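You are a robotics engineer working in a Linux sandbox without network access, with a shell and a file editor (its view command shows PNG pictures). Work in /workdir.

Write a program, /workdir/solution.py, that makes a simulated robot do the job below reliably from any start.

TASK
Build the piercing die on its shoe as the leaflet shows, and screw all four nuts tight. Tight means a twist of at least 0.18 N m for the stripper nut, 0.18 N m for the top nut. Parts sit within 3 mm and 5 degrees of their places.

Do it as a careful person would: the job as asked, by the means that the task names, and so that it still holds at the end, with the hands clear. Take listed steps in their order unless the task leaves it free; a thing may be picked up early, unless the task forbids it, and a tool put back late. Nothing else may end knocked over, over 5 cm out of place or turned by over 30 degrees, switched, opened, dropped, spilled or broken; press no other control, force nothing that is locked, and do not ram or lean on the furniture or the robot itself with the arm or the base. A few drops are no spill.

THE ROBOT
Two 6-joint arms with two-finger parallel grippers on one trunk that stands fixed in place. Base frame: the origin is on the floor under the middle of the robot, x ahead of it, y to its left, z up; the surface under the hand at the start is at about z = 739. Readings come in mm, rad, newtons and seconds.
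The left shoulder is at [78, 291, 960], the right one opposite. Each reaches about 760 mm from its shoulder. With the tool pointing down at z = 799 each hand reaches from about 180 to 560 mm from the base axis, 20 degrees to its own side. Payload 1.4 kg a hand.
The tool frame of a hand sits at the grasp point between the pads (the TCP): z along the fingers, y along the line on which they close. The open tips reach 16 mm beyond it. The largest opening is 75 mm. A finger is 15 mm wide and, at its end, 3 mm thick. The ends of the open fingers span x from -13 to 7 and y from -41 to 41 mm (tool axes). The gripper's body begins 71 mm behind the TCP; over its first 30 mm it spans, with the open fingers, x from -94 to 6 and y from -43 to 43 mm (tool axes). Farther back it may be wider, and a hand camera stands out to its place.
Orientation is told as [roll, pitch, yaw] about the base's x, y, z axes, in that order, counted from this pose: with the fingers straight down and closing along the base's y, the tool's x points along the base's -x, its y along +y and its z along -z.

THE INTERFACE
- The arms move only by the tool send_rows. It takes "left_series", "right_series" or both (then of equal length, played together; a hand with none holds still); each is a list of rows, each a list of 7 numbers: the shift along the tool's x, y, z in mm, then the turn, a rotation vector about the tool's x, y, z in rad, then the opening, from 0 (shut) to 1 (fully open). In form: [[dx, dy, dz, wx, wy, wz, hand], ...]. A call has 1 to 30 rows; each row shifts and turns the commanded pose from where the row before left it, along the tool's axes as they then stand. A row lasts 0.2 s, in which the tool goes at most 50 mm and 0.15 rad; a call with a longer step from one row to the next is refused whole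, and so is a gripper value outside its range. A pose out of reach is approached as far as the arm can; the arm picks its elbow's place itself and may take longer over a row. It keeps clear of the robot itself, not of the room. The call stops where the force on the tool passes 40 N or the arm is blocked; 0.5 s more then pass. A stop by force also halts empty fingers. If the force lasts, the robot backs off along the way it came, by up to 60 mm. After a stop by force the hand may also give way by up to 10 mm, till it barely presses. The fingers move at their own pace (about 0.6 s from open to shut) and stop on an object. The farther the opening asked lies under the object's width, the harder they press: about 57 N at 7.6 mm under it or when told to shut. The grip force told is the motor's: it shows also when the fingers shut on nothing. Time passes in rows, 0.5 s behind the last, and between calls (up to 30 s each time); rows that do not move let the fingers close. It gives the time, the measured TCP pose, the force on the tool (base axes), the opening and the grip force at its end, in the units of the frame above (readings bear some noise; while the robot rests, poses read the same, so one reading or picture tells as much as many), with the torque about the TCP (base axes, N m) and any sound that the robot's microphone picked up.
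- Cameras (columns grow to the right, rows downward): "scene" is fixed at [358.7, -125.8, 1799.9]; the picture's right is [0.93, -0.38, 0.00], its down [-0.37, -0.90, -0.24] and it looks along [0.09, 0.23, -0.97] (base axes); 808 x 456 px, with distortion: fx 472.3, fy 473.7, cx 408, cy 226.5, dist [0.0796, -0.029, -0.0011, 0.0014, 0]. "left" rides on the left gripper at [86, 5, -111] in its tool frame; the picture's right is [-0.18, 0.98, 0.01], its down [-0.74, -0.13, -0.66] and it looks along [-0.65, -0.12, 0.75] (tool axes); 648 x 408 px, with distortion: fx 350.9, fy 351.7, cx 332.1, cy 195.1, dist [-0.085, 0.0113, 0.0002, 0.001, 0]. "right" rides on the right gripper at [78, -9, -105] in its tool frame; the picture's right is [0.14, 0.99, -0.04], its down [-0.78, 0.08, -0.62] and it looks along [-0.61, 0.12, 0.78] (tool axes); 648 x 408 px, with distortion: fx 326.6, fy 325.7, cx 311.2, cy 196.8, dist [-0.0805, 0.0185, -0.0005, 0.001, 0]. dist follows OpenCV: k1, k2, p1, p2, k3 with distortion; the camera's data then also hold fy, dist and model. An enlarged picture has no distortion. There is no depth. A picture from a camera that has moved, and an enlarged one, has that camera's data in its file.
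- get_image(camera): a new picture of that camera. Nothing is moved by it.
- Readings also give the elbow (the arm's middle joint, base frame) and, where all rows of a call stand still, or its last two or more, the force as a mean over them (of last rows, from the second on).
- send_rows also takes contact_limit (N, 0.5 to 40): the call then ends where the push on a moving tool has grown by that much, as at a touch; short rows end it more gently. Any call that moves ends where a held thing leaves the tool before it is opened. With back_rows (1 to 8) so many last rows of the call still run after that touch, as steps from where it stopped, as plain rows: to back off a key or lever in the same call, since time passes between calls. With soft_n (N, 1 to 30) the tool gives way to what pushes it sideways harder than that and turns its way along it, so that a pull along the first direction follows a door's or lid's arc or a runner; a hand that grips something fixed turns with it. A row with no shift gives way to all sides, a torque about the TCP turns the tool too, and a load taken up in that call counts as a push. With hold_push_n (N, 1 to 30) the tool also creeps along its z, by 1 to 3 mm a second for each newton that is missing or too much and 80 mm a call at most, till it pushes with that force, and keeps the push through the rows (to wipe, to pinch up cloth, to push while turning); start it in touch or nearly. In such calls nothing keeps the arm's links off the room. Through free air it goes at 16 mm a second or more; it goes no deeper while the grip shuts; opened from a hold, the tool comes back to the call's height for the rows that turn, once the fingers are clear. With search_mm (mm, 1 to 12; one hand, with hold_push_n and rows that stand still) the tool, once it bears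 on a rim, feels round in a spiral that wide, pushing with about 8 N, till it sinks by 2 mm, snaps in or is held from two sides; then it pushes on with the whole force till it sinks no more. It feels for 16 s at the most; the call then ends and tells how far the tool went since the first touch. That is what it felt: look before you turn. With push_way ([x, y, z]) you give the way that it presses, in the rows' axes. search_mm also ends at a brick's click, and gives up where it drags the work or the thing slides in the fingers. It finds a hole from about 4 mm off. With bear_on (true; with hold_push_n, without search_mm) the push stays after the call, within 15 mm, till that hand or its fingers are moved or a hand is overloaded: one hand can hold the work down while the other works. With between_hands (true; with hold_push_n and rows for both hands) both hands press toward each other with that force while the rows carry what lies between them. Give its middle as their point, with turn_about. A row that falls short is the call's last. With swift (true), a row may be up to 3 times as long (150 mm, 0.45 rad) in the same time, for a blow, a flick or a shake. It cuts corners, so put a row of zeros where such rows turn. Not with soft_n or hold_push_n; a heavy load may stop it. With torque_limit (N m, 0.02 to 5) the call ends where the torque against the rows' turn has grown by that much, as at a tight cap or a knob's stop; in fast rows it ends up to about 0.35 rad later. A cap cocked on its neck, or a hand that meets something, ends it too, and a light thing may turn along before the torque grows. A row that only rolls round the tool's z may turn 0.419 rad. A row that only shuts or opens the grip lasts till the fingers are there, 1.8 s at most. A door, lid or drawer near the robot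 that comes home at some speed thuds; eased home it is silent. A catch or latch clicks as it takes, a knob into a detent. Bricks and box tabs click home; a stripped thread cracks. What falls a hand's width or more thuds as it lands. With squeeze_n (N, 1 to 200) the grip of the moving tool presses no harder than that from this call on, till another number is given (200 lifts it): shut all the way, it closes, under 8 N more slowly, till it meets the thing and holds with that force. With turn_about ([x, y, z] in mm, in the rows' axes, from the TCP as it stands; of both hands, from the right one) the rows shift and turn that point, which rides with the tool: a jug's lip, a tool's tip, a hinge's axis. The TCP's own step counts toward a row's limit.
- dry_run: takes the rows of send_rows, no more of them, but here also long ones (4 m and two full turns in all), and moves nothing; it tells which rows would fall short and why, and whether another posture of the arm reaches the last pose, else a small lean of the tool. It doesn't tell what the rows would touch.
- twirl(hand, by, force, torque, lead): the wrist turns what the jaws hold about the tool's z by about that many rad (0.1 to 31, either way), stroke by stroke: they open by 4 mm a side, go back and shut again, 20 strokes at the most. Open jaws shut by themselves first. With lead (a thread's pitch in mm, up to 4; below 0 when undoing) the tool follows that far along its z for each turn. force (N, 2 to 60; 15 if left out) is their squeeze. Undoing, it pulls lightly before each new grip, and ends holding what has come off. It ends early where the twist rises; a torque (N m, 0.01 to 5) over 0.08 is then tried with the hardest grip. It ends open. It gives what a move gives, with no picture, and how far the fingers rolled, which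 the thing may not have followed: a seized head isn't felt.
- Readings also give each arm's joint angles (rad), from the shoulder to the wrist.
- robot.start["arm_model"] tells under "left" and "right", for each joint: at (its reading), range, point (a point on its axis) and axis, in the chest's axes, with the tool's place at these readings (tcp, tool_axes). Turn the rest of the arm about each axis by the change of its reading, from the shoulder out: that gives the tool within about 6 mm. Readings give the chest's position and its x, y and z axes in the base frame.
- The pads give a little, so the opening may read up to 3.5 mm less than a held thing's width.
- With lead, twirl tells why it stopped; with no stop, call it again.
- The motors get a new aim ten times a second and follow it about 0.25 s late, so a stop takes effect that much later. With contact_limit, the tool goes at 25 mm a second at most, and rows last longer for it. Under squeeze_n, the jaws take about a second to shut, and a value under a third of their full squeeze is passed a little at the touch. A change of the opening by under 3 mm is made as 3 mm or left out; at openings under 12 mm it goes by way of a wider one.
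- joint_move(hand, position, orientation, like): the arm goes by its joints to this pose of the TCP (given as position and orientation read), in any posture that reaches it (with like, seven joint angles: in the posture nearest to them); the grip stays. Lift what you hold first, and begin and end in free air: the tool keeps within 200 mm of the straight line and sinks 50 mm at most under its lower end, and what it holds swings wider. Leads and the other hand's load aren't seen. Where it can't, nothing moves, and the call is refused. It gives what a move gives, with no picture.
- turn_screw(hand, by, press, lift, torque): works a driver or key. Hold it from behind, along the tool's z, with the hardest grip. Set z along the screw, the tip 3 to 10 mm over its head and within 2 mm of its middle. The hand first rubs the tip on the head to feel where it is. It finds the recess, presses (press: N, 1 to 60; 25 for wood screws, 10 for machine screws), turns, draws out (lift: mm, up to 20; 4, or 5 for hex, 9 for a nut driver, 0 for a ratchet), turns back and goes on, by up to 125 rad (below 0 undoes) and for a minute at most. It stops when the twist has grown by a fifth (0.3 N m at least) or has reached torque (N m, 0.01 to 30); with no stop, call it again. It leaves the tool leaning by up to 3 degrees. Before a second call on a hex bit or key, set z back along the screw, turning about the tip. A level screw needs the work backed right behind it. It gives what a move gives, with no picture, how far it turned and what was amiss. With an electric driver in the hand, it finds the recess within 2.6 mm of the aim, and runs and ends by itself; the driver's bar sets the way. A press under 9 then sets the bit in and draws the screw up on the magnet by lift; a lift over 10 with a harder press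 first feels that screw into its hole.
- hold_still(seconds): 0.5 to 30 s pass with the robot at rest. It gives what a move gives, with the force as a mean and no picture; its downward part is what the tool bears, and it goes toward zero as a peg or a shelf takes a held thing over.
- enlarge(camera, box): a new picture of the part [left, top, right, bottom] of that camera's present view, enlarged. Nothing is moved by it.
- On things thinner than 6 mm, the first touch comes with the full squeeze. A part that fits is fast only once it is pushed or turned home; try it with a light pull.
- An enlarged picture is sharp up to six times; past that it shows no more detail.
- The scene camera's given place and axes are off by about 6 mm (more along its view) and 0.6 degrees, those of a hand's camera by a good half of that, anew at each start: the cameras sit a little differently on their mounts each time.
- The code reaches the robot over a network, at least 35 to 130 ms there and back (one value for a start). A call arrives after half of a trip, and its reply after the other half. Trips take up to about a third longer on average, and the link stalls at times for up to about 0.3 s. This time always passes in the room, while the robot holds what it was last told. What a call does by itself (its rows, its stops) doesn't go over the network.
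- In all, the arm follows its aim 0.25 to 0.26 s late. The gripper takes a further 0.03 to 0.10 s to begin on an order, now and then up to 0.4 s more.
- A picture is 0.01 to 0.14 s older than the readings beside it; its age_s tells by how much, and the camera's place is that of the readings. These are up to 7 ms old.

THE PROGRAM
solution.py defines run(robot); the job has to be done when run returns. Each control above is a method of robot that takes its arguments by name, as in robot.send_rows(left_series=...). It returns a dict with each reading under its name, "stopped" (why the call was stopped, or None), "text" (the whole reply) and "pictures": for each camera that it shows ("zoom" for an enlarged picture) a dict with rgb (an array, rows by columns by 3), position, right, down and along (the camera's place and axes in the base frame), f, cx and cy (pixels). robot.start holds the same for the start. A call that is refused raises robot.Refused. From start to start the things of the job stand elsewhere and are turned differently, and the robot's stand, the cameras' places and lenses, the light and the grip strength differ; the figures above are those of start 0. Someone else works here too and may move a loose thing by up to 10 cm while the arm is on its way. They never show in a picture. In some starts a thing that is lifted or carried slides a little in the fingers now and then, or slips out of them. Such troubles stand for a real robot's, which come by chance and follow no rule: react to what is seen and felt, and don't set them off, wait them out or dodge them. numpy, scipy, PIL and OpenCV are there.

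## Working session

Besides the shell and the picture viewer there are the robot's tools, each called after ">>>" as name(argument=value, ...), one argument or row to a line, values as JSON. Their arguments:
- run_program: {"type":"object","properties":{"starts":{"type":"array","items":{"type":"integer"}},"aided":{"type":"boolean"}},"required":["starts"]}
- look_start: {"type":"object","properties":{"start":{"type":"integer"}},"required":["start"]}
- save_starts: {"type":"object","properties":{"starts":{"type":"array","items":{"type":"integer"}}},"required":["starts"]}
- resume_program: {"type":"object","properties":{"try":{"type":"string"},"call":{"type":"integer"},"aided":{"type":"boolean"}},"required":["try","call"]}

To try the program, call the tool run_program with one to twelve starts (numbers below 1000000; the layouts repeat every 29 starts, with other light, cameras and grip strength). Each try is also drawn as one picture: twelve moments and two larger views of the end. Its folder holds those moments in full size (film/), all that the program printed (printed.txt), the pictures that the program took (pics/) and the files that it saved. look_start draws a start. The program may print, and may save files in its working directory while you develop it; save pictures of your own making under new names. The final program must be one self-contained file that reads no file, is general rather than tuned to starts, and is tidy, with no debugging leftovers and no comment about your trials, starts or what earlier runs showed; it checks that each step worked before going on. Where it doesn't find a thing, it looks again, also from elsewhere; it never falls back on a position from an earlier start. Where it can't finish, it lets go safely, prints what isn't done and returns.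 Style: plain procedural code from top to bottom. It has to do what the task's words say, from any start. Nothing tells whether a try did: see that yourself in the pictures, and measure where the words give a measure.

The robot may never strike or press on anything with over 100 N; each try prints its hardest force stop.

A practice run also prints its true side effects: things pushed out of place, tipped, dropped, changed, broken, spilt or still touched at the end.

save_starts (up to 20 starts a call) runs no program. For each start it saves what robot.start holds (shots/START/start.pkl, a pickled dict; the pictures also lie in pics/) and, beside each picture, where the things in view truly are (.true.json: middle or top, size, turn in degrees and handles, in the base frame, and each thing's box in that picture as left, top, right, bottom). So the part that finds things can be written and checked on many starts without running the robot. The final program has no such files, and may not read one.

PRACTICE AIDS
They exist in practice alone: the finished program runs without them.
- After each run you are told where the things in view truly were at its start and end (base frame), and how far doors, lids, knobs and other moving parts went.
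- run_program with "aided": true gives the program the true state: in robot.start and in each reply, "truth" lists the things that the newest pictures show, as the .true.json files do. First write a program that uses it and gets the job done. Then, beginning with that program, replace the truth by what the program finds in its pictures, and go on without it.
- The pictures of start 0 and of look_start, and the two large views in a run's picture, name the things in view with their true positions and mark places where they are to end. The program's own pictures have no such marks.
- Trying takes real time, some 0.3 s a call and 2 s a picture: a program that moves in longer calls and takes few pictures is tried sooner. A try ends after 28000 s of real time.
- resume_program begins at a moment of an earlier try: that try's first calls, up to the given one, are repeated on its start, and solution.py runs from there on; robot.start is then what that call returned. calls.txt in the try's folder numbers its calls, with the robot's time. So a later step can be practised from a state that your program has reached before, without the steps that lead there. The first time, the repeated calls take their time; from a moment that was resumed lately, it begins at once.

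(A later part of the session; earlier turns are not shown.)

View /workdir/tmp/a.png

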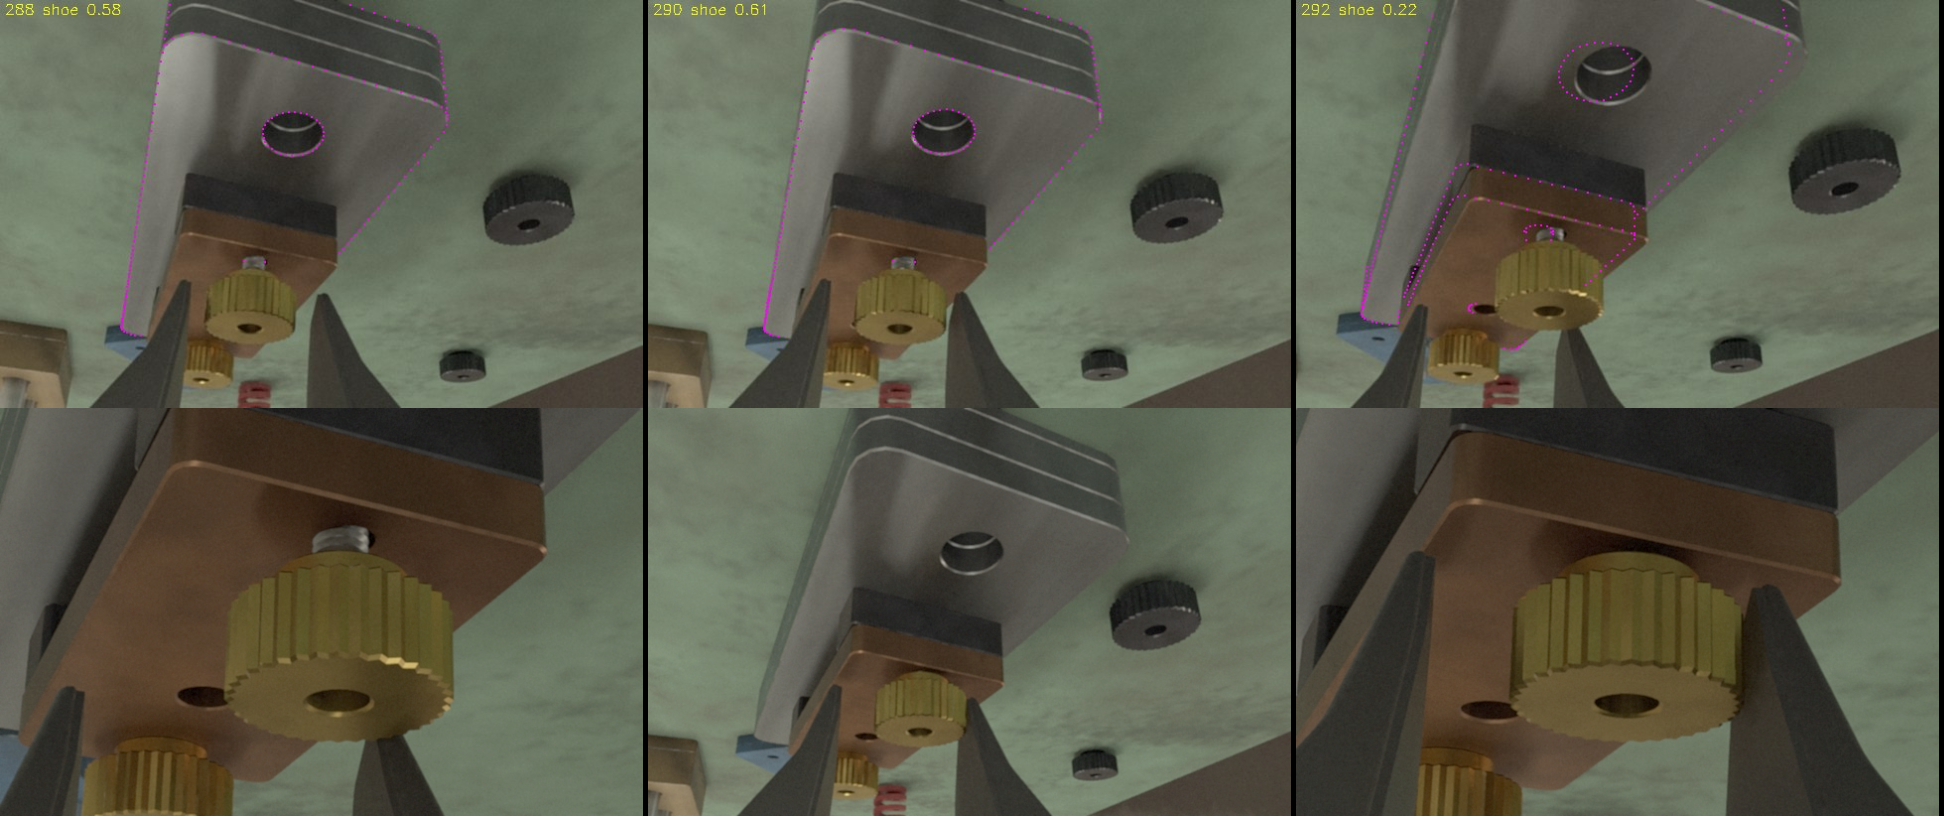

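```bash
cd /workdir && awk -F'[][ ]' '$2>=1222 && $2<=1400' runs/041_start34/log.txt | grep -v "cross False" | cut -c1-150 | awk '!(/ fit / && prev==$1) {print} {prev=(/ fit /)?$1:""}' | head -130
```

```text
[1223 1782]    fit [806] punch plate share 0.96 71 d [-0.02  0.71  0.02  0.25  0.09  0.15]
[1224 1782]    height 1.88 807 
[1225 1783]    steer 1 [ 0.6 -0.1  0.7 -0.2 -0.   0.6]
[1228 1791]   stroke 4.01 30 twist 0.070 F [-0.33  0.13 -0.98]
[1230 1796]    fit [808] punch plate share 0.99 70 d [-0.13 -0.02  0.11  0.38  0.13 -0.11]
[1231 1796]    height 1.24 809 
[1232 1797]    steer 1 [ 0.1  0.5  0.8 -0.2  0.3  0.7]
[1235 1805]   stroke 4.01 30 twist 0.040 F [-2.61  1.34 -0.93]
[1237 1809]    fit [810] punch plate share 0.96 72 d [ 0.64  1.28 -0.02  0.33  0.13  0.13]
[1238 1809]    height 0.26 811 
[1239 1811]    steer 1 [-0.6  1.7 -0.1  0.4  0.   0.7]
[1241 1817]   ! send_rows stopped in row 19 (left hand): the held thing left the tool; the commanded pose is now the measured one {'stopped in row 19 
[1242 1818]   stroke 4.01 30 twist 0.420 F [ 0.93 -0.84  0.54]
[1244 1819]    fit [812] punch plate share 0.12 122 d [ 1.1   5.87 -2.41  0.28  0.06 -0.42]
[1245 1819] RAISE height_on_axis Missing top nut at height_on_axis 392
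[1247 1821] TRUTH top nut [([489.0, 155.0, 849.0], 0)]
[1247 1821] SEEK top nut top nut(477,151,93.4 y176 l0)
[1248 1825]    travel left (452,162,911 y-10 t5) miss [ 0.6  1.5 -1.2  0.3  0.3 -1.3]
[1249 1825] cand top nut (489,91,92.8 y-0 l1) w21 s1.000 (489,90,83.5 y-0 l0) w5 s1.000 (430,184,95.5 y100 l90) w0 s1.000
[1249 1825] lying [] 813
[1250 1834]    travel left (530,172,911 y-10 t20) miss [-0.   0.2 -0.   0.2  0.2 -0.6]
[1251 1834] lying [] 814
[1252 1837]    travel left (484,278,911 y-0 t10) miss [ 2.   1.1 -1.6  0.2 -0.1 -0.3]
[1253 1837] lying [] 815
[1254 1841]    travel left (374,251,911 y-10 t0) miss [-0.8  1.3  1.4  0.1  0.3 -0.4]
[1255 1841] cand top nut (488,150,83.5 y0 l0) w8 s1.000
[1255 1841] lying [] 816
[1256 1846]    travel left (334,117,911 y-20 t5) miss [ 0.2  0.  -0.1 -0.1 -0.2 -0.3]
[1257 1846] lying [] 817
[1258 1849]    travel left (439,42,911 y-20 t10) miss [ 1.9 -0.9  0.4 -0.2 -0.9 -0.2]
[1259 1849] cand top nut (487,88,92.9 y0 l1) w26 s1.000 (478,156,92.5 y-0 l0) w20 s1.000 (492,89,104.5 y0 l180) w1 s1.000 (487,88,83.5 y0 l0) w0 s1.00
[1259 1849] lying ['top nut(478,156,92.5 y-0 l0)'] 818
[1260 1858]    travel left (483,151,912 y-60 t15) miss [-0.2  0.2 -0.5  0.2  0.3 -0.2]
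[1261 1858] cand top nut (482,151,83.5 y-0 l1) w2 s1.000 (479,157,93.4 y0 l1) w2 s1.000 (475,165,106.7 y0 l2) w2 s1.000
[1261 1858] lying ['top nut(479,157,93.4 y0 l1)'] 819
[1262 1865]    travel left (521,122,911 y-10 t20) miss [-1.3  0.4  0.3 -0.2  0.2 -0.5]
[1263 1865] lying [] 820
[1264 1871]    travel left (270,430,976 y29 t9) miss [-0.4  0.2  2.   0.1  0.2 -0. ]
[1265 1876]    travel right (268,-375,911 y100 t15) miss [ 0.4  0.2 -0.7 -0.1  0.2 -0.9]
[1266 1876] lying [] 821
[1267 1881]    travel right (246,-414,911 y-0 t25) miss [-1.2 -1.5 -1.2 -0.8  0.3 -0. ]
[1268 1881] lying [] 822
[1269 1884]    travel right (438,-408,911 y-10 t0) miss [ 2.2 -0.6  1.5  0.  -0.5  0.1]
[1270 1884] lying [] 823
[1271 1888]    travel right (506,-403,911 y-10 t10) miss [ 0.5 -0.1  1.  -0.1 -0.2 -0.3]
[1272 1888] lying [] 824
[1273 1891]    travel right (508,-252,911 y-0 t10) miss [ 0.3 -0.2 -1.4 -0.1 -0.   0.1]
[1274 1891] lying [] 825
[1275 1894]    travel right (442,-255,911 y10 t0) miss [ 0.  -0.5 -0.1 -0.2 -0.  -0.2]
[1276 1894] lying [] 826
[1277 1897]    travel right (372,-248,911 y20 t10) miss [-0.2 -0.5  0.8 -0.   0.2 -0.1]
[1278 1897] lying [] 827
[1279 1902]    travel right (264,-263,911 y70 t0) miss [ 0.5 -0.7 -0.6 -0.2  0.  -0. ]
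[1280 1902] lying [] 828
[1281 1905]    travel right (264,-103,911 y70 t0) miss [-0.3  1.4 -1.4  0.1  0.2  0.2]
[1282 1905] lying [] 829
[1283 1909]    travel right (345,-98,911 y20 t0) miss [ 2.   1.  -0.   0.3 -0.4  0. ]
[1284 1909] lying [] 830
[1285 1912]    travel right (427,-98,911 y10 t5) miss [ 0.4 -1.5  0.7 -0.1 -0.  -0. ]
[1286 1912] lying [] 831
[1287 1916]    travel right (493,-105,911 y10 t15) miss [-0.2 -0.4  0.6 -0.1  0.2  0. ]
[1288 1916] lying [] 832
[1289 1923]    travel right (270,-430,976 y-29 t9) miss [-2.9  0.1  0.3 -0.1  0.2  0. ]
[1290 1927]    travel left (506,107,911 y-20 t15) miss [-1.4 -1.1 -1.7  0.1  0.3 -0.3]
[1291 1927] cand top nut (490,89,93.0 y-0 l0) w13 s1.000 (480,157,92.7 y-0 l0) w10 s1.000 (492,87,96.7 y-0 l180) w0 s1.000
[1291 1927] lying ['top nut(480,157,92.7 y-0 l0)'] 833
[1292 1937]    travel left (482,157,912 y-60 t20) miss [ 0.5  0.7  0.4  0.2 -0.1  0.2]
[1293 1937] cand top nut (479,157,92.3 y0 l1) w9 s1.000 (483,150,83.5 y-0 l1) w5 s1.000 (474,167,106.7 y0 l2) w4 s1.000
[1293 1937] lying ['top nut(479,157,92.3 y0 l1)'] 834
[1293 1937] SEEK found top nut(479,157,92.3 y0 l0)
[1293 1937] FIT top nut -36
[1294 1947]    travel left (477,152,891 y90 t0) miss [ 0.2 -1.7  2.  -0.4 -0.1 -0.6]
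[1295 1947]    fit [835] punch plate share 0.15 100 d [  4.57 -15.46  -4.53   0.05  -0.07   0.1 ]
[1295 1947] FIND_DIE punch plate
[1296 1952]    travel left (427,137,946 y-10 t10) miss [ 0.1  0.1 -1.2  0.   0.1  0.2]
[1297 1952] match_die True punch plate(483,122,68.3 y-82 l0) 838 cpu 0.49
[1298 1957]    travel left (478,156,891 y90 t0) miss [-0.   1.1  0.2  0.4  0.  -0.4]
[1299 1957]    fit [839] punch plate share 0.94 81 d [ 1.29  2.54 -1.39 -0.08 -0.03  0.52]
[1300 1958]    steer 1 [ 0.9 -0.9  0.8 -0.6 -0.4  0.3]
[1301 1958]    fit [842] punch plate share 0.94 78 d [-0.32 -0.17 -0.42 -0.06 -0.04  0.01]
[1302 1958]    height -0.13 843 ERR [-0.6 -0.3 -0.4] tilt 0
[1305 1962]    steer 3 [-1.4 -1.8  3.9 -0.7  0.   0.1]
[1307 1964]   stroke 4.01 30 twist 0.010 F [-0.21  4.19 21.55]
[1309 1968]    fit [844] punch plate share 0.87 124 d [-0.79  3.32 -3.15  0.32  0.11 -0.15]
[1310 1968]    height 1.08 845 ERR [-0.5 -0.2  0.8] tilt 0
[1311 1970]    steer 1 [-25.9   2.    4.1   0.5   5.9   0.4]
[1313 1972]   stroke 0.55 60 twist 0.010 F [-10.06  -8.08  32.17]
[1314 1974]   ! send_rows stopped in row 8 (left hand): the force on the tool passed its limit at 55 N (the readings are from after the stop); the com
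[1315 1974]    fit [846] punch plate share 0.17 155 d [ 2.09  1.54  3.41 -0.01 -0.09  0.01]
[1316 1974] RAISE height_on_axis Missing top nut at height_on_axis 392
[1318 1976] TRUTH top nut [([502.0, 87.0, 849.0], 0), ([495.0, 155.0, 849.0], 0)]
[1318 1976] SEEK top nut top nut(478,161,88.4 y-82 l0)
[1319 1978]    travel left (453,172,911 y-10 t5) miss [-2.6 10.8 -2.2 -0.1  2.7 -8.5]
[1320 1978] cand top nut (498,86,88.0 y0 l0) w13 s1.000 (506,79,78.5 y0 l0) w0 s1.000
[1320 1978] lying ['top nut(506,79,78.5 y0 l0)'] 847
[1322 1989]    travel left (505,84,898 y-50 t25) miss [-12.6   0.9  -4.3  -0.5   2.2  -6.1]
[1323 1989] cand top nut (495,82,87.3 y0 l1) w21 s1.000 (487,94,101.7 y0 l2) w11 s1.000 (499,74,78.5 y0 l0) w8 s1.000
[1323 1989] lying [] 848
[1324 1996]    travel left (530,168,911 y-0 t20) miss [-1.9 -0.5 -1.3 -0.2  1.1 -4.1]
[1325 1996] lying [] 849
[1326 1999]    travel left (485,280,911 y10 t10) miss [ 3.6  1.4 -2.3 -0.1  1.  -2.9]
[1327 1999] lying [] 850
[1328 2004]    travel left (376,261,911 y-10 t0) miss [ 0.8  5.1  0.9  0.1  0.8 -1.9]
[1329 2004] lying [] 851
[1330 2008]    travel left (335,126,911 y-20 t5) miss [-1.5  3.8 -0.1 -0.2  0.2 -1.5]
[1331 2008] lying [] 852
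[1332 2012]    travel left (437,45,911 y-10 t10) miss [-0.5 -0.6  0.1 -0.2 -0.4 -1.3]
[1333 2012] cand top nut (497,90,87.5 y0 l0) w13 s1.000 (488,160,87.7 y0 l1) w12 s1.000 (507,90,78.5 y-0 l1) w2 s1.000 (560,150,29.2 y0 l180) w2 s1.00
[1333 2012] lying ['top nut(488,160,87.7 y0 l1)'] 853
[1334 2023]    travel left (493,165,907 y30 t15) miss [-1.   0.5 -0.2  0.4  0.3 -0.7]
[1335 2023] cand top nut (490,160,87.3 y-0 l1) w17 s1.000 (481,156,101.7 y0 l1) w8 s1.000 (496,163,78.5 y-0 l1) w8 s1.000 (556,129,13.3 y0 l165) w1 s1
[1335 2023] lying ['top nut(490,160,87.3 y-0 l1)'] 854
[1335 2023] SEEK found top nut(490,160,87.3 y-0 l0)
[1335 2023] FIT top nut -36
[1335 2023] GRIP top nut(490,160,87.3 y-0 l0) left cost 2.19 take (490,159,854 y-90 t0) give (478,162,855 y78 t0)
[1336 2033]    travel left (490,159,893 y-90 t0) miss [ 0.4  1.3  1.8  0.3 -0.2 -0.5]
[1337 2033]    fit [855] top nut share 0.71 106 d [-6.8  -2.96  5.5   0.    0.    0.  ]
[1339 2036]    steer 2 [-0.2  0.3  0.2 -0.3  0.3  0.4]
[1340 2036]    fit [858] top nut share 0.71 107 d [0.24 2.63 1.47 0.   0.   0.  ]
[1341 2037]    steer 1 [-1.1 -0.5 -1.7  0.1  0.2 -0.2]
[1342 2037]    fit [859] top nut share 0.66 107 d [0.97 0.48 0.34 0.   0.   0.  ]
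[1347 2042]    steer 5 [-0.1 -1.2 -0.4 -0.1  0.  -0.1]
[1348 2044]   gripped 23.0 of 24.27 top nut(484,160,94.6 y-0 l0)
[1350 2046]    fit [860] top nut share 0.57 74 d [-0.14 -0.96  0.76  2.22  0.15 -0.01]
[1351 2052]    travel left (478,162,879 y78 t2) miss [-3.5 -0.6 -6.3  0.4  1.1 -0.8]
[1352 2052]    fit [861] punch plate share 0.15 90 d [ 5.11 -8.88  2.1  -0.05  0.05 -1.3 ]
[1352 2052] FIND_DIE punch plate
[1353 2056]    travel left (443,142,946 y-10 t5) miss [ 5.7  0.2 -3.8  0.3 -0.8  0.2]
[1354 2056] match_die False punch plate(483,127,63.3 y-82 l0) 864 cpu 0.51
[1355 2058]    travel left (509,155,946 y-10 t20) miss [-5.1  2.4 -3.6  0.7  1.4 -0.1]
```

```bash
cd /workdir && awk -F'[][ ]' '$2>=655 && $2<=704' runs/041_start36/log.txt | grep -v "cross False" | cut -c1-200 | awk '!(/ fit / && prev==$1) {print} {prev=(/ fit /)?$1:""}' | grep -v " two "
```

```text
[655 1021]    height -0.89 254 ERR [-0.3  0.4  0. ] tilt 0
[656 1022]    steer 1 [ 0.3  0.2 -0.6 -0.2  0.3  0.2]
[659 1027]   stroke 0.55 60 twist 0.360 F [ 1.35 -1.39 -1.14]
[660 1029]   tight
[661 1032]    travel left (384,80,844 y-100 t15) miss [-0.5 -0.1 -0.   0.1 -0.   0.1]
[662 1032]    fit [255] shoe share 0.93 169 d [ 2.33  1.76 -0.8  -0.1   0.28  0.23]
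[663 1032]    height 0.06 258 ERR [0.  0.3 1. ] tilt 0
[663 1032] DONE stripper nut -36 wall 3079
[663 1032] CHECKPOINT 8 call 663
[663 1032] FIT guide pillar 66
[663 1032] GRIP guide pillar(538,421,7.7 y113 l0) left cost 0.54 take (536,421,805 y13 t15) give (466,77,801 y-8 t15)
[664 1037]    travel left (536,421,876 y13 t15) miss [-3.4  1.3  1.2  0.4  0.5  0.3]
[665 1037]    fit [259] guide pillar share 0.3 106 d [ 2.33 -1.06  0.31  0.    0.    0.  ]
[667 1039]    steer 2 [ 1.6  0.3  0.1 -0.  -0.2 -0. ]
[668 1039]    fit [262] guide pillar share 0.33 110 d [-1.24 -0.86  1.93  0.    0.    0.  ]
[669 1041]    steer 1 [ 0.9  0.5  2.   0.1  0.  -0.1]
[670 1041]    fit [263] guide pillar share 0.33 118 d [-0.33  0.16  2.09  0.    0.    0.  ]
[670 1041]    steer 0 [ 1.2  0.3 -0.1  0.1  0.  -0.1]
[671 1043]   gripped 12.3 of 13.2 guide pillar(538,419,12.0 y113 l0)
[673 1045]    fit [264] guide pillar share 0.84 77 d [-1.69 -0.29 -0.48  0.15  1.86 -0.01]
[674 1051]    travel left (467,77,836 y-8 t17) miss [ 0.1 -0.  -2.4  0.1  0.3  0.3]
[675 1051]    fit [271] shoe share 0.94 93 d [ 0.19 -0.37 -1.09 -0.52 -0.38 -0.39]
[676 1051]    fit [274] guide pillar share 0.58 59 d [-0.02 -0.65  7.38 -0.17 -0.03  0.  ]
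[678 1054]    fit [281] shoe share 0.93 100 d [ 0.3   1.38 -0.64 -0.69 -0.26  0.17]
[679 1054]    fit [282] guide pillar share 0.2 91 d [-0.63 -3.99  2.25 -1.18  0.2  -0.  ]
[679 1054]   miss [ -8.6   2.3 -24.5   4.1  12.9  -0.1] axis [ -6.2   1.6 -27.6] push 0.0 ERR [-0.7 -0.2  7.2] tilt 2
[681 1056]    fit [294] shoe share 0.88 105 d [-1.74 -1.05 -0.93 -0.69 -0.08 -0.14]
[682 1056]    fit [295] guide pillar share 0.31 91 d [ 4.26  0.03  0.05 -0.84 -2.73  0.01]
[682 1056]   miss [-10.7   1.9 -18.3   3.3  10.8   0.2] axis [ -8.4   1.3 -21.6] push 9.58 ERR [0.9 0.6 8.4] tilt 3
[682 1056]   WORK False 6
[684 1059]    fit [296] guide pillar share 0.34 88 d [ 0.03 -0.87 -1.42 -0.36  0.34 -0.08]
[685 1061]    travel left (472,74,844 y-9 t3) miss [10.7 -2.9 -5.2 -1.5 -4.  -0.2]
[686 1061]    fit [308] shoe share 0.53 118 d [ 4.92 -5.69  7.82 -0.76  0.01 -0.95]
[687 1061]    fit [311] guide pillar share 0.41 78 d [-0.12 -0.23  4.78  0.06  0.76 -0.02]
[687 1061]   LOOKOUT (398,-20,897 y60 t43) worker (483,71,839 y-9 t2) cpu 0.03
[688 1066]    travel right (398,-20,897 y60 t43) miss [-1.8  0.7 -0.8 -0.3  0.2 -0.5]
[689 1067]   ! send_rows None {'left hand out of reach, approached as far as the arm can': 'row 4 (row 4: joint 4 at its end (1 is at the shoulder); short by 17.0 mm and 0.105 rad)'}
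[690 1067]    fit [323] shoe share 0.53 125 d [-0.32 -2.69 -0.33 -0.94  0.01 -0.48]
[691 1067]    fit [324] shoe share 0.52 290 d [13.08  1.06 -4.09  0.36  0.27  1.4 ]
[692 1067]    cross True [327, 328] cpu 0.42
[692 1067]   miss [-10.3 -11.9 -32.   -0.5   4.3  -1.4] axis [-10.3 -11.9 -32. ] push 0.0 ERR [21.1 -4.2 -1.9] tilt 2
[693 1069]   ! send_rows None {'left hand out of reach, approached as far as the arm can': 'row 3 (row 3: joint 4 at its end (1 is at the shoulder); short by 9.0 mm and 0.052 rad)'}
[695 1070]    fit [329] shoe share 0.65 133 d [-2.1  -0.48 -0.58 -0.98  0.04  0.09]
[696 1070]    fit [330] shoe share 0.46 302 d [14.69  0.96 -3.09  0.23  0.22  1.18]
[697 1070]    cross True [333, 334] cpu 0.39
[697 1070]   miss [ 18.1 -18.4 -26.2  -1.7 -11.4  -0.9] axis [ 18.1 -18.4 -26.2] push -4.74 ERR [12.7 -0.5 -1.4] tilt 18
[697 1070]   WORK False 9
[698 1072]   ! send_rows None {'left hand out of reach, approached as far as the arm can': 'row 3 (row 3: joint 4 at its end (1 is at the shoulder); short by 7.0 mm and 0.0 rad)'}
[699 1072]    fit [335] guide pillar share 0.42 74 d [ 0.45 -2.08  2.7  -1.26  0.43  0.28]
[700 1077]    travel right (270,-430,965 y-29 t9) miss [ 1.3  0.2 -2.5 -0.  -0.2  0.1]
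[703 1083] RAISE travel Unfinished the left arm is held up on its way at travel 161
[703 1083] SET_DOWN [360.   -20.   734.87]
```

```bash
cd /workdir && awk -F'[][ ]' '$2==679 || $2==676' runs/041_start36/log.txt | cut -c1-150; python3 dev/sh.py 3 041_start36 264 274 c679 282 292 293 c686 c691 c699
```

```text
[676 1051]    fit [274] guide pillar share 0.58 59 d [-0.02 -0.65  7.38 -0.17 -0.03  0.  ]
[676 1051]    fit [275] guide pillar share 0.23 105 d [-3.88 -4.46 -4.31 -0.61  3.4   0.02]
[676 1051]    fit [276] guide pillar share 0.52 80 d [ 3.05 -1.69  2.24 -1.37 -3.54 -0.04]
[676 1051]    fit [277] guide pillar share 0.54 85 d [ 6.06 -2.76  4.58 -2.21 -5.76 -0.12]
[676 1051]    fit [278] guide pillar share 0.58 80 d [-0.55 -0.58  5.12 -0.06  0.41  0.  ]
[676 1051]    fit [279] guide pillar share 0.59 79 d [-0.51 -0.59  3.96 -0.06  0.34  0.  ]
[676 1051]    fit [280] guide pillar share 0.6 81 d [-0.49 -0.63  4.09 -0.09  0.26  0.  ]
[679 1054]    fit [282] guide pillar share 0.2 91 d [-0.63 -3.99  2.25 -1.18  0.2  -0.  ]
[679 1054]    fit [283] guide pillar share 0.18 87 d [-1.03 -3.79 -3.81 -1.01  0.53 -0.  ]
[679 1054]    fit [284] guide pillar share 0.17 94 d [-1.16 -3.76  4.73 -0.89  0.74 -0.  ]
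[679 1054]    fit [285] guide pillar share 0.19 87 d [-1.17 -3.85  0.7  -0.85  0.56 -0.  ]
[679 1054]    fit [286] guide pillar share 0.21 83 d [-1.09 -3.89  2.06 -0.82  0.39 -0.  ]
[679 1054]    fit [287] guide pillar share 0.21 82 d [-1.11 -4.08  7.97 -0.91  0.53 -0.  ]
[679 1054]    fit [288] guide pillar share 0.16 71 d [-2.11 -4.03  2.19 -1.05  1.08 -0.  ]
[679 1054]    fit [289] guide pillar share 0.27 94 d [ 11.72  -7.11   2.39  -3.98 -10.95  -0.36]
[679 1054]    fit [290] guide pillar share 0.26 93 d [ 6.72 -6.43  4.27 -3.39 -5.44 -0.46]
[679 1054]    fit [291] guide pillar share 0.25 86 d [ 3.19 -4.62  0.86 -1.54 -2.79  0.11]
[679 1054]    fit [292] guide pillar share 0.4 82 d [-3.91 -0.2  -2.96 -2.32  1.21 -0.62]
[679 1054]    fit [293] guide pillar share 0.2 76 d [-1.23 -2.92  0.37 -0.17 -0.61  0.02]
[679 1054]   miss [ -8.6   2.3 -24.5   4.1  12.9  -0.1] axis [ -6.2   1.6 -27.6] push 0.0 ERR [-0.7 -0.2  7.2] tilt 2
```

View /workdir/tmp/a.png

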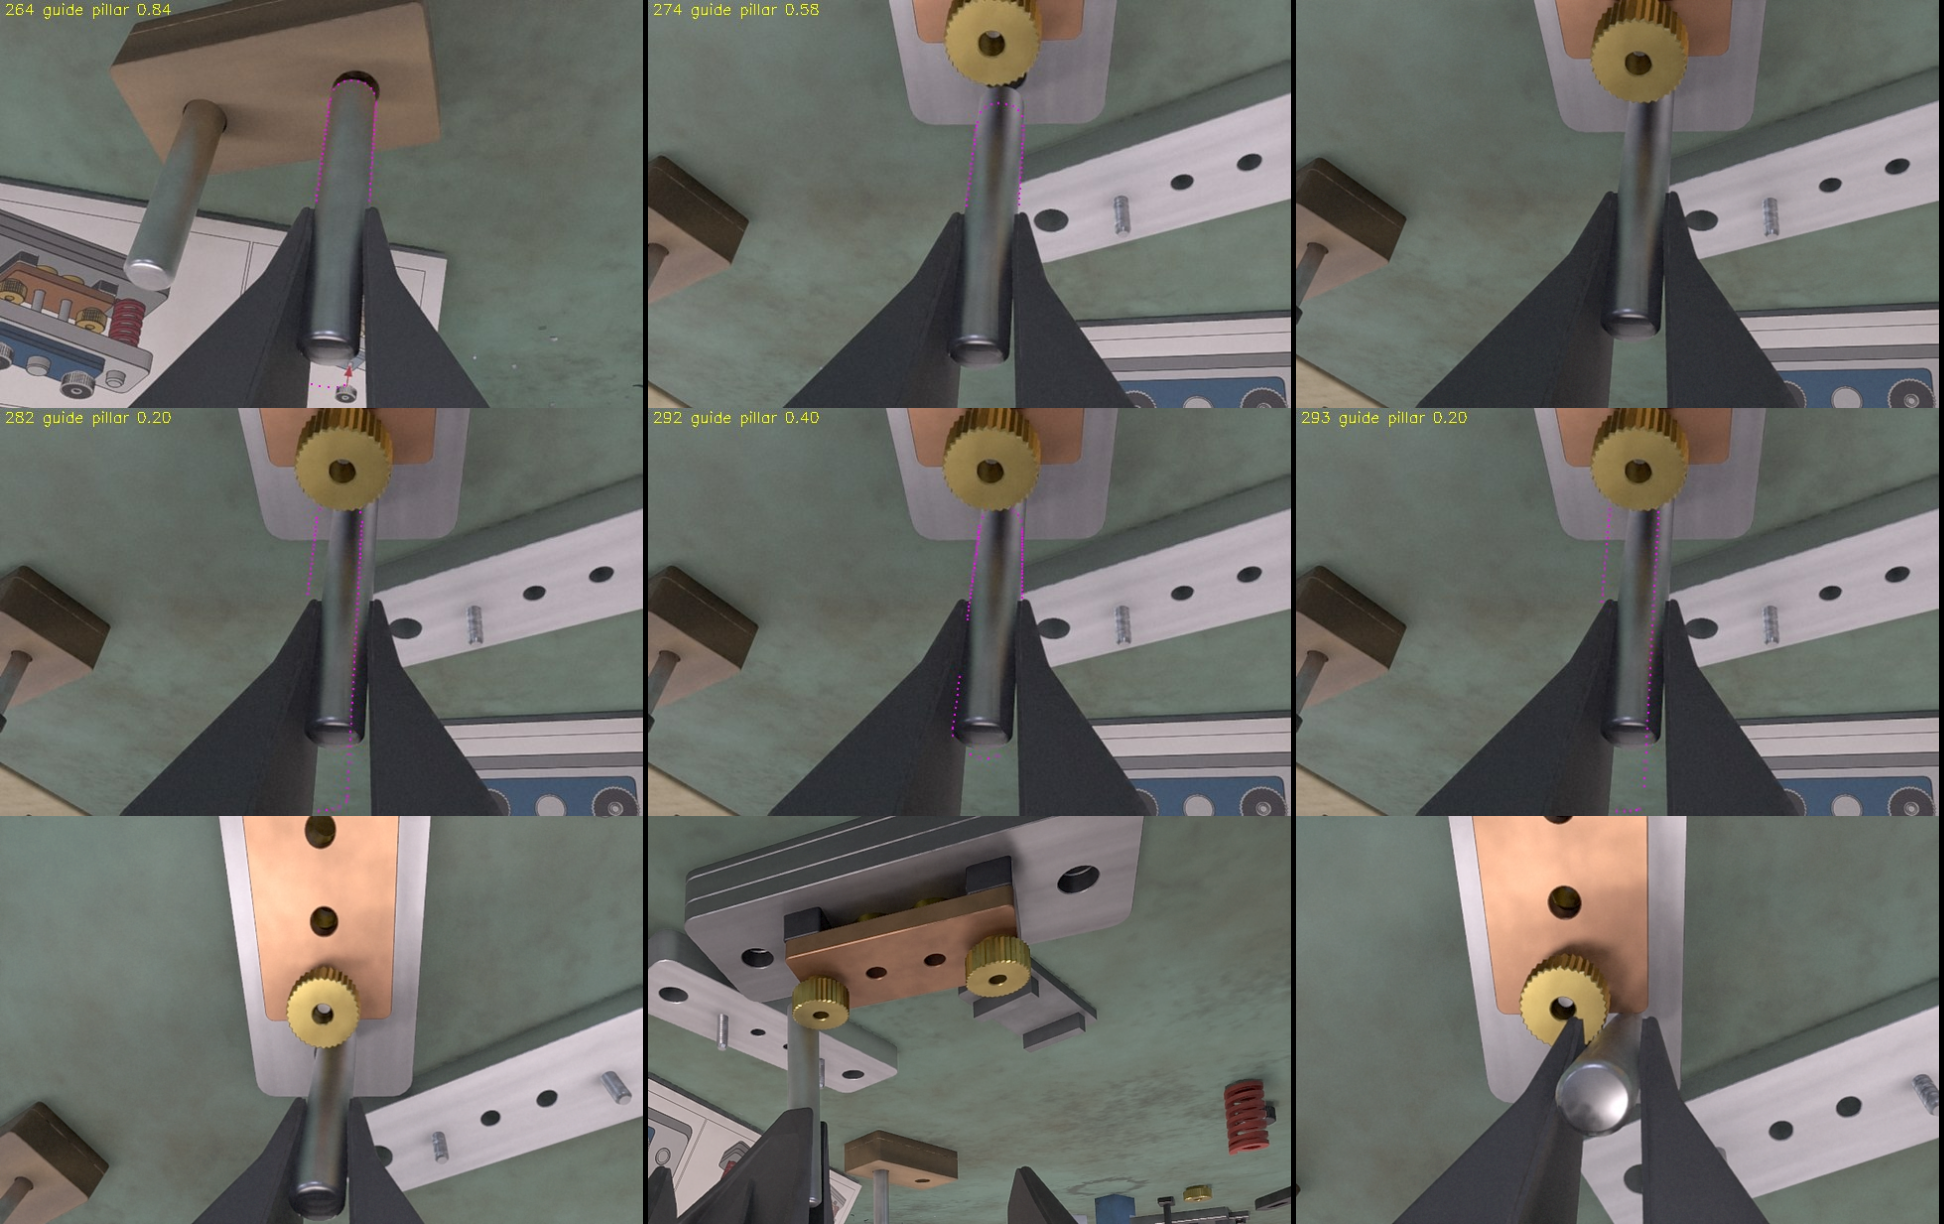

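```bash
cd /workdir && cat > dev/w.py <<'EOF'
import sys,re
# python3 dev/w.py run A B : short log of an insertion
r,a,b=sys.argv[1],int(sys.argv[2]),int(sys.argv[3])
for l in open('/workdir/runs/%s/log.txt'%r):
    m=re.match(r'\[(\d+) ',l)
    if not m or not a<=int(m[1])<=b: continue
    if re.search(r' fit \[| two |cross False|steer|CHECKP',l): continue
    if 'cross True' in l: ids=re.search(r'True \[(\d+)',l)[1];continue
    l=re.sub(r'\s+',' ',l).replace('[ ','[');l=re.sub(r' axis \[[^]]*\]','',l) if len(sys.argv)<5 else l
    print(l[:150],('#'+ids) if 'miss [' in l and 'push' in l and 'ids' in dir() else '')
EOF
grep -n "FIT headed" runs/041_start39/log.txt | head -1; python3 dev/w.py 041_start39 815 1012
```

```text
903:[821 1201] FIT headed punch -12
[818 1198] travel left (270,430,950 y29 t9) miss [-0.5 -0.9 -1.1 -0.2 -0.6 -0.1]  
[819 1201] travel right (490,-125,879 y40 t20) miss [0.8 -0.1 0.1 0.1 0.3 0.1]  
[821 1201] height 1.41 487 ERR [-0.5 -0.4 0.7] tilt 0  
[821 1201] DONE punch plate 0 wall 3205  
[821 1201] FIT headed punch -12  
[821 1201] GRIP headed punch(542,-420,8.1 y59 l0) right cost 2.93 take (539,-420,798 y-11 t20) give (505,-91,824 y29 t20)  
[822 1204] travel right (539,-420,834 y-11 t20) miss [0.5 0.2 0.5 0.2 -0.1 0.2]  
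[829 1210] gripped 11.5 of 12.99 headed punch(541,-419,7.9 y59 l0)  
[832 1218] travel right (506,-90,892 y29 t19) miss [-0.2 1.2 -1.1 0.4 0.4 0.4]  
[834 1218] LOOKOUT (395,75,981 y-50 t43) worker (506,-89,891 y29 t18) cpu 0.03  
[835 1222] travel left (395,75,981 y-50 t43) miss [-2.3 1.9 -1.3 0.1 0.3 -0.2]  
[839 1224] miss [-2. 0.3 -59.7 1.4 -1. 0.3] push 0.0 ERR [0. 0.6 -0.4] tilt 2  #512
[843 1227] miss [0.3 0.1 -45.7 1.4 -1.3 0.4] push -0.84 ERR [0. -0.2 -0.4] tilt 2  #518
[849 1239] bear 6 8 9.41 over floor -1.77  
[852 1239] miss [4.6 1.5 -1.8 0.4 -2.2 -0.3] push 9.41 ERR [-2.8 -1.1 1.6] tilt 2  #524
[856 1242] miss [9.4 3.8 -2.8 2.7 -6.9 -0.2] push 9.46 ERR [-5.2 -2.2 2.5] tilt 2  #530
[856 1242] WORK False 21  
[859 1249] travel left (270,430,950 y29 t9) miss [1.1 -0.5 -1.4 -0.3 -0.3 -0.1]  
[860 1251] travel right (505,-90,893 y28 t18) miss [-1. -1.5 -3.7 -0.3 0.6 0.3]  
[862 1251] LOOKOUT (395,73,980 y-50 t43) worker (504,-92,889 y28 t17) cpu 0.03  
[863 1255] travel left (395,73,980 y-50 t43) miss [1.2 -0.1 -1. 0.1 0.1 -0. ]  
[867 1257] miss [-4.9 -2.8 -62.6 0.6 -0.4 0.1] push 0.0 ERR [-0.2 0.2 0.4] tilt 1  #551
[871 1260] miss [4.2 1.2 -51.5 2.2 -4. 0.4] push 9.05 ERR [0.4 0.2 -0.7] tilt 5  #557
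[875 1263] miss [-3.2 -1. -51.8 2.4 -4.5 0.3] push 6.9 ERR [0.1 0.4 -0.5] tilt 6  #563
[879 1266] miss [-0.1 0.3 -49.3 2.7 -5.2 0.4] push 1.0 ERR [0.5 0.2 -1. ] tilt 6  #569
[880 1268] straightened  
[881 1270] bear 1 8 10.09 over floor 42.39  
[884 1270] miss [0.2 0.1 -43.6 2. -4. 0.1] push 10.09 ERR [0.4 0.1 -0.6] tilt 5  #575
[888 1273] miss [0.2 0.2 -44.9 2.5 -5. 0.2] push 7.07 ERR [-0.3 0.3 -0.4] tilt 6  #581
[889 1275] straightened  
[890 1277] bear 1 8 17.36 over floor 40.71  
[893 1277] miss [-0.5 0.1 -43.4 2.2 -3.6 -0.2] push 17.36 ERR [-1. 0.1 -0.8] tilt 5  #587
[897 1280] miss [0.2 0.2 -45.8 3.3 -5.9 -0.1] push 3.69 ERR [0.2 0.7 -0.6] tilt 7  #593
[898 1282] straightened  
[899 1284] bear 1 8 17.25 over floor 41.69  
[902 1284] miss [-0.5 0.2 -44.3 2.8 -3.9 -0.5] push 17.25 ERR [0.3 0.3 -0.9] tilt 5  #599
[906 1287] miss [0.3 0.3 -45.1 2.3 -5.4 -0.6] push 2.34 ERR [-0.1 0.2 -1.2] tilt 6  #605
[907 1289] straightened  
[908 1291] bear 1 8 16.97 over floor 41.12  
[911 1291] miss [-0.6 0.2 -43.6 2. -4.2 -0.5] push 16.97 ERR [-0.7 0. -0.6] tilt 5  #611
[915 1294] miss [0.1 0.2 -46.1 3.5 -7.1 -0.6] push 1.47 ERR [-0.3 -0.2 -1.3] tilt 8  #617
[916 1297] straightened  
[917 1299] bear 1 8 17.2 over floor 42.09  
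[920 1299] miss [0.1 0.5 -39.9 2.9 -5.5 -0.5] push 17.2 ERR [-0.5 -0.9 -6.4] tilt 7  #623
[924 1302] miss [0. 0.3 -46.5 4.3 -7.2 -0.5] push 2.38 ERR [-0.1 0.1 -1. ] tilt 9  #629
[925 1304] straightened  
[926 1307] bear 1 8 16.88 over floor 42.51  
[929 1307] miss [-0.2 0.7 -40.3 4. -5.6 -0.7] push 16.88 ERR [-1.3 -0.5 -6. ] tilt 8  #635
[933 1310] miss [1.5 0.7 -42. 4. -10.7 -1. ] push 2.09 ERR [-0.5 -0.3 -5.7] tilt 11  #641
[934 1313] straightened  
[935 1315] bear 1 8 17.22 over floor 37.81  
[938 1315] miss [7.1 4.6 -43.3 3.8 -8.8 -0.9] push 17.22 ERR [-7.9 -4.6 -4.3] tilt 10  #647
[942 1318] miss [6.4 3.4 -44.4 9.5 -19.8 -0.9] push 4.03 ERR [-6.5 -3.6 -3.9] tilt 24  #653
[942 1318] WORK False 79  
[945 1325] travel left (270,430,950 y29 t9) miss [1.1 -0.2 -1.1 -0.1 -0.2 -0.3]  
[946 1327] travel right (503,-92,894 y26 t38) miss [-0. -1.6 0.1 -0.2 0.2 -0.4]  
[948 1327] LOOKOUT (394,72,984 y-50 t43) worker (503,-93,894 y26 t37) cpu 0.03  
[949 1332] travel left (394,72,984 y-50 t43) miss [-1. -0. -1.5 0.4 0.3 0. ]  
[953 1333] miss [-0.9 -1.4 -58.3 2.3 -3.2 0.1] push 0.0 ERR [-0.9 -0.3 0.1] tilt 4  #674
[957 1336] miss [0.3 -0. -47.6 2.2 -3.8 0.1] push -0.06 ERR [-0.8 0.4 -0.6] tilt 4  #680
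[958 1338] straightened  
[960 1342] bear 2 8 14.35 over floor 32.33  
[963 1342] miss [-0.4 -0.2 -35. 0.7 -1. 0.3] push 14.35 ERR [-0.1 0.8 -1.1] tilt 4  #686
[967 1345] miss [-2.3 0. -37.1 1.8 -0.4 0.1] push 10.06 ERR [-0.2 0.1 -0.9] tilt 5  #692
[968 1348] straightened  
[969 1350] bear 1 8 21.1 over floor 32.89  
[974 1352] miss [-2. 0.3 -35.2 1.4 -1.6 0.5] push 2.01 ERR [-0.9 -0.4 -0.8] tilt 5  #701
[978 1355] miss [-0.3 -0.2 -31.5 0.3 -0.8 0.3] push 0.93 ERR [-0.2 0.5 -0.7] tilt 2  #707
[982 1363] bear 4 8 15.94 over floor 0.81  
[985 1363] miss [2.8 1.3 -3. -0.7 1.1 -0.7] push 15.94 ERR [-2.9 -1.4 -0.2] tilt 3  #713
[989 1366] miss [5.3 2.7 -3.5 0.2 -0.4 -0.8] push 11.58 ERR [-3.5 -2.4 0.3] tilt 3  #719
[989 1366] bear 0 8 11.58 over floor 3.51  
[992 1366] miss [6.4 3.3 -3.9 -0. -0.1 -0.9] push 11.58 ERR [-4.7 -3.1 1.7] tilt 3  #725
[996 1369] miss [6.5 3.7 -4.1 0.5 -0.3 -1. ] push 13.09 ERR [-4.8 -3.1 0.9] tilt 3  #731
[996 1369] WORK False 47  
[996 1369] RAISE insert Unfinished the headed punch does not go onto its place at insert 379  
[996 1369] SET_DOWN [380. 0. 720.35]  
[997 1373] travel left (270,430,950 y29 t9) miss [0.3 0.9 -0.9 -0.3 0. 0.1]  
[998 1378] travel right (379,0,800 y46 t38) miss [0.8 0.5 0.8 -0. -0.1 -0.2]  
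[1007 1390] set down  
[1007 1390] FIT headed punch -12  
[1007 1390] GRIP headed punch(387,5,3.3 y120 l0) right cost 3.35 take (385,4,793 y40 t15) give (503,-91,827 y9 t15)  
[1008 1392] travel right (385,4,829 y40 t15) miss [1.9 1.8 0.7 0.4 -0.6 -0.2]  
[1011 1395] RAISE grip_part Missing headed punch at locate 65  
[1012 1395] TRUTH headed punch [([554.0, -392.0, 769.0], 0), ([408.0, 22.0, 737.0], 87)]  
[1012 1395] SEEK headed punch headed punch(387,5,3.3 y120 l0)  
```

```bash
cd /workdir && cat > tmp/pu.py <<'EOF'
import glob,re,sys
kind=sys.argv[2] if len(sys.argv)>2 else 'headed punch'
for f in sorted(glob.glob('/workdir/runs/%s/log.txt'%sys.argv[1])):
    on=False;out=''
    for l in open(f):
        if '] FIT ' in l:
            on=kind in l
            if on: out+='\n  '+l.split()[0]+' '
        if not on: continue
        m=re.search(r' miss \[([^]]*)\] axis \[([^]]*)\] push (\S+)(?: ERR \[([^]]*)\] tilt (\S+))?',l)
        if m:
            v=list(map(float,m[1].split()));out+='%.1f/%.0f/%.0fN/%s '%((v[0]**2+v[1]**2)**.5,-v[2],float(m[3]),m[5] or '?')
        elif 'straightened' in l: out+='S '
        elif ' bear ' in l: out+='B '
        elif 'WORK' in l: out+=('OK ' if 'True' in l else 'FAIL ')
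        elif 'GRIP' in l: out+=re.search(r'give \S+ (y\S+ t\S+)\)',l)[1]+' '
        elif 'LOOKOUT False' in l: out+='NOLOOK '
    print(f.split('/')[3],out[:int(sys.argv[3]) if len(sys.argv)>3 else 1300])
EOF
python3 tmp/pu.py '041*' 'headed punch' 900
```

```text
041_start32 
  [869 y33 t30 2.4/54/0N/3 3.0/56/0N/3 1.6/52/2N/3 1.8/56/-2N/4 1.1/53/1N/5 0.7/51/0N/6 0.2/47/0N/6 S B 0.5/46/10N/5 4.2/54/6N/13 0.4/49/2N/15 S B 8.1/52/10N/17 17.1/55/1N/17 FAIL 4.2/64/0N/4 0.1/48/-0N/4 S B 0.3/28/13N/3 0.9/28/8N/3 S B 0.9/18/8N/3 0.5/14/0N/2 B 0.8/3/10N/1 0.3/3/8N/3 B 3.3/4/8N/3 1.6/4/9N/3 S B 1.4/3/13N/2 2.7/4/9N/2 S B 2.6/4/8N/1 1.4/4/4N/3 S B 1.4/3/10N/2 OK B 
  [1026 y45 t30 2.3/64/0N/2 0.4/49/-0N/2 B 0.7/26/9N/2 0.8/27/4N/2 B 0.9/0/9N/2 OK B 
041_start33 
  [847 y41 t20 0.3/58/0N/2 0.3/47/1N/2 B 7.1/1/10N/2 OK B 
  [889 y41 t25 1.4/51/0N/2 1.8/50/1N/2 1.1/49/4N/3 1.6/50/0N/3 0.6/49/1N/3 3.8/50/4N/8 1.2/50/2N/8 0.2/48/2N/9 0.4/48/0N/9 0.5/49/2N/9 0.4/46/2N/10 S B 0.5/45/12N/9 2.4/51/7N/12 0.4/46/5N/13 S B 0.2/42/11N/12 5.8/51/6N/13 4.3/50/7N/20 1.0/47/4N/23 S B 0.7/44/9N/22 1.9/53/2N/19 6.6/51/3N/22 FAIL 2.8/56/0N/2 0.1/47/0N/2 B 0.5/2/12N/3 5.1/2/9N/3 S B 2.5/1/11N/2 OK B 
041_start34 
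  [826 y37 t40 4.3/56/0N/3 0.4/42/-0N/6 S B 1.5/1/10N/4 OK B 
  [869 y47 t40 0.4/54/0N/4 0.6/42/-0N/4 S B 1.1/33/10N/4 1.0/37/8N/5 S B 1.7/36/14N/6 0.5/30/2N/4 S B 0.9/3/9N/3 1.1/7/6N/4 S B 1.3/3/11N/3 0.9/8/6N/4 S B 1.2/3/14N/3 1.2/3/5N/3 S B 0.9/3/8N/2 1.2/6/3N/4 S B 1.2/3/10N/3 OK B 
041_start35 
  [703 y49 t20 3.0/60/0N/1 2.0/47/7N/7 2.5/48/8N/8 0.6/46/1N/9 0.4/44/0N/9 S B 1.3/43/12N/8 4.3/48/0N/8 6.6/51/9N/12 FAIL 2.9/56/0N/3 0.2/46/1N/2 B 1.4/1/10N/2 OK B 
  [787 y38 t20 2.2/54/0N/1 2.6/48/6N/2 1.2/48/0N/3 0.9/47/1N/3 0.1/44/1N/3 S B 2.8/-0/10N/3 OK B 
041_start36 
041_start37 
  [810 y44 t30 2.1/51/0N/3 0.3/46/2N/3 S B 0.7/32/9N/2 0.8/39/9N/4 S B 0.7/36/15N/3 0.5/35/5N/2 B 0.5/33/8N/2 0.5/38/3N/3 S B 1.0/-0/11N/2 OK B 
  [881 y44 t25 2.8/57/0N/2 0.2/43/-0N/2 B 3.9/2/9N/2 0.9/2/7N/1 B 0.8/3/11N/1 2.8/2/6N/1 S B 0.6/2/12N/1 OK B 
041_start39 
  [821 y29 t20 2.0/60/0N/2 0.3/46/-1N/2 B 4.8/2/9N/2 10.1/3/9N/2 FAIL 5.6/63/0N/1 4.4/52/9N/5 3.4/52/7N/6 0.3/49/1N/6 S B 0.2/44/10N/5 0.3/45/7N/6 S B 0.5/43/17N/5 0.3/46/4N/7 S B 0.5/44/17N/5 0.4/45/2N/6 S B 0.6/44/17N/5 0.2/46/1N/8 S B 0.5/40/17N/7 0.3/46/2N/9 S B 0.7/40/17N/8 1.7/42/2N/11 S B 8.5/43/17N/10 7.2/44/4N/24 FAIL 1.7/58/0N/4 0.3/48/-0N/4 S B 0.4/35/14N/4 2.3/37/10N/5 S B 2.0/35/2N/5 0.4/32/1N/2 B 3.1/3/16N/3 5.9/4/12N/3 B 7.2/4/12N/3 7.5/4/13N/3 FAIL 
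  [1007 y9 t15 
  [1044 
  [1044 
  [1044 
  [1044 
041_start40 
  [713 y149 t0 0.5/57/0N/1 0.6/50/1N/1 0.3/49/1N/1 0.4/48/1N/1 B 13.8/13/18N/1 19.4/16/13N/1 FAIL 17.5/57/0N/24 7.2/52/5N/21 FAIL 2.8/57/0N/1 2.8/51/9N/2 1.5/51/1N/2 0.4/47/0N/2 S B 1.1/4/11N/2 5.2/10/9N/2 S B 3.3/3/17N/0 13.4/11/2N/2 FAIL 
  [827 y139 t0 1.5/52/0N/1 0.6/48/0N/0 B 5.9/-2/12N/0 OK B 
  [870 y-52 t0 
  [957 
  [957 
  [957 
  [957 
  [957 
041_start43 
  [862 y27 t25 0.4/57/0N/2 0.2/46/0N/2 B 2.1/-2/15N/2 OK B 
  [913 y37 t30 2.7/55/0N/2 1.9/49/4N/6 2.2/49/1N/7 0.5/48/0N/7 0.2/47/1N/8 0.1/47/1N/8 0.2/46/1N/9 S B 3.7/44/12N/9 7.2/49/5N/14 FAIL 0.7/62/0N/1 0.4/44/0N/1 B 12.7/-0/9N/2 OK B 
041_start44 
  [733 y42 t35 1.7/57/0N/3 0.2/43/0N/3 B 1.5/1/15N/3 OK B 
  [777 y42 t40 0.5/53/0N/4 0.1/44/0N/4 S B 0.8/30/8N/3 1.7/33/11N/5 S B 0.8/26/10N/5 0.2/24/1N/3 S B 2.2/3/13N/3 1.6/5/8N/5 B 1.6/5/8N/5 2.9/4/4N/5 B 2.5/3/12N/4 2.4/3/8N/3 B 2.7/3/14N/3 1.8/3/3N/5 B 2.3/3/9N/4 OK B 
041_start46 
041_start48 
```

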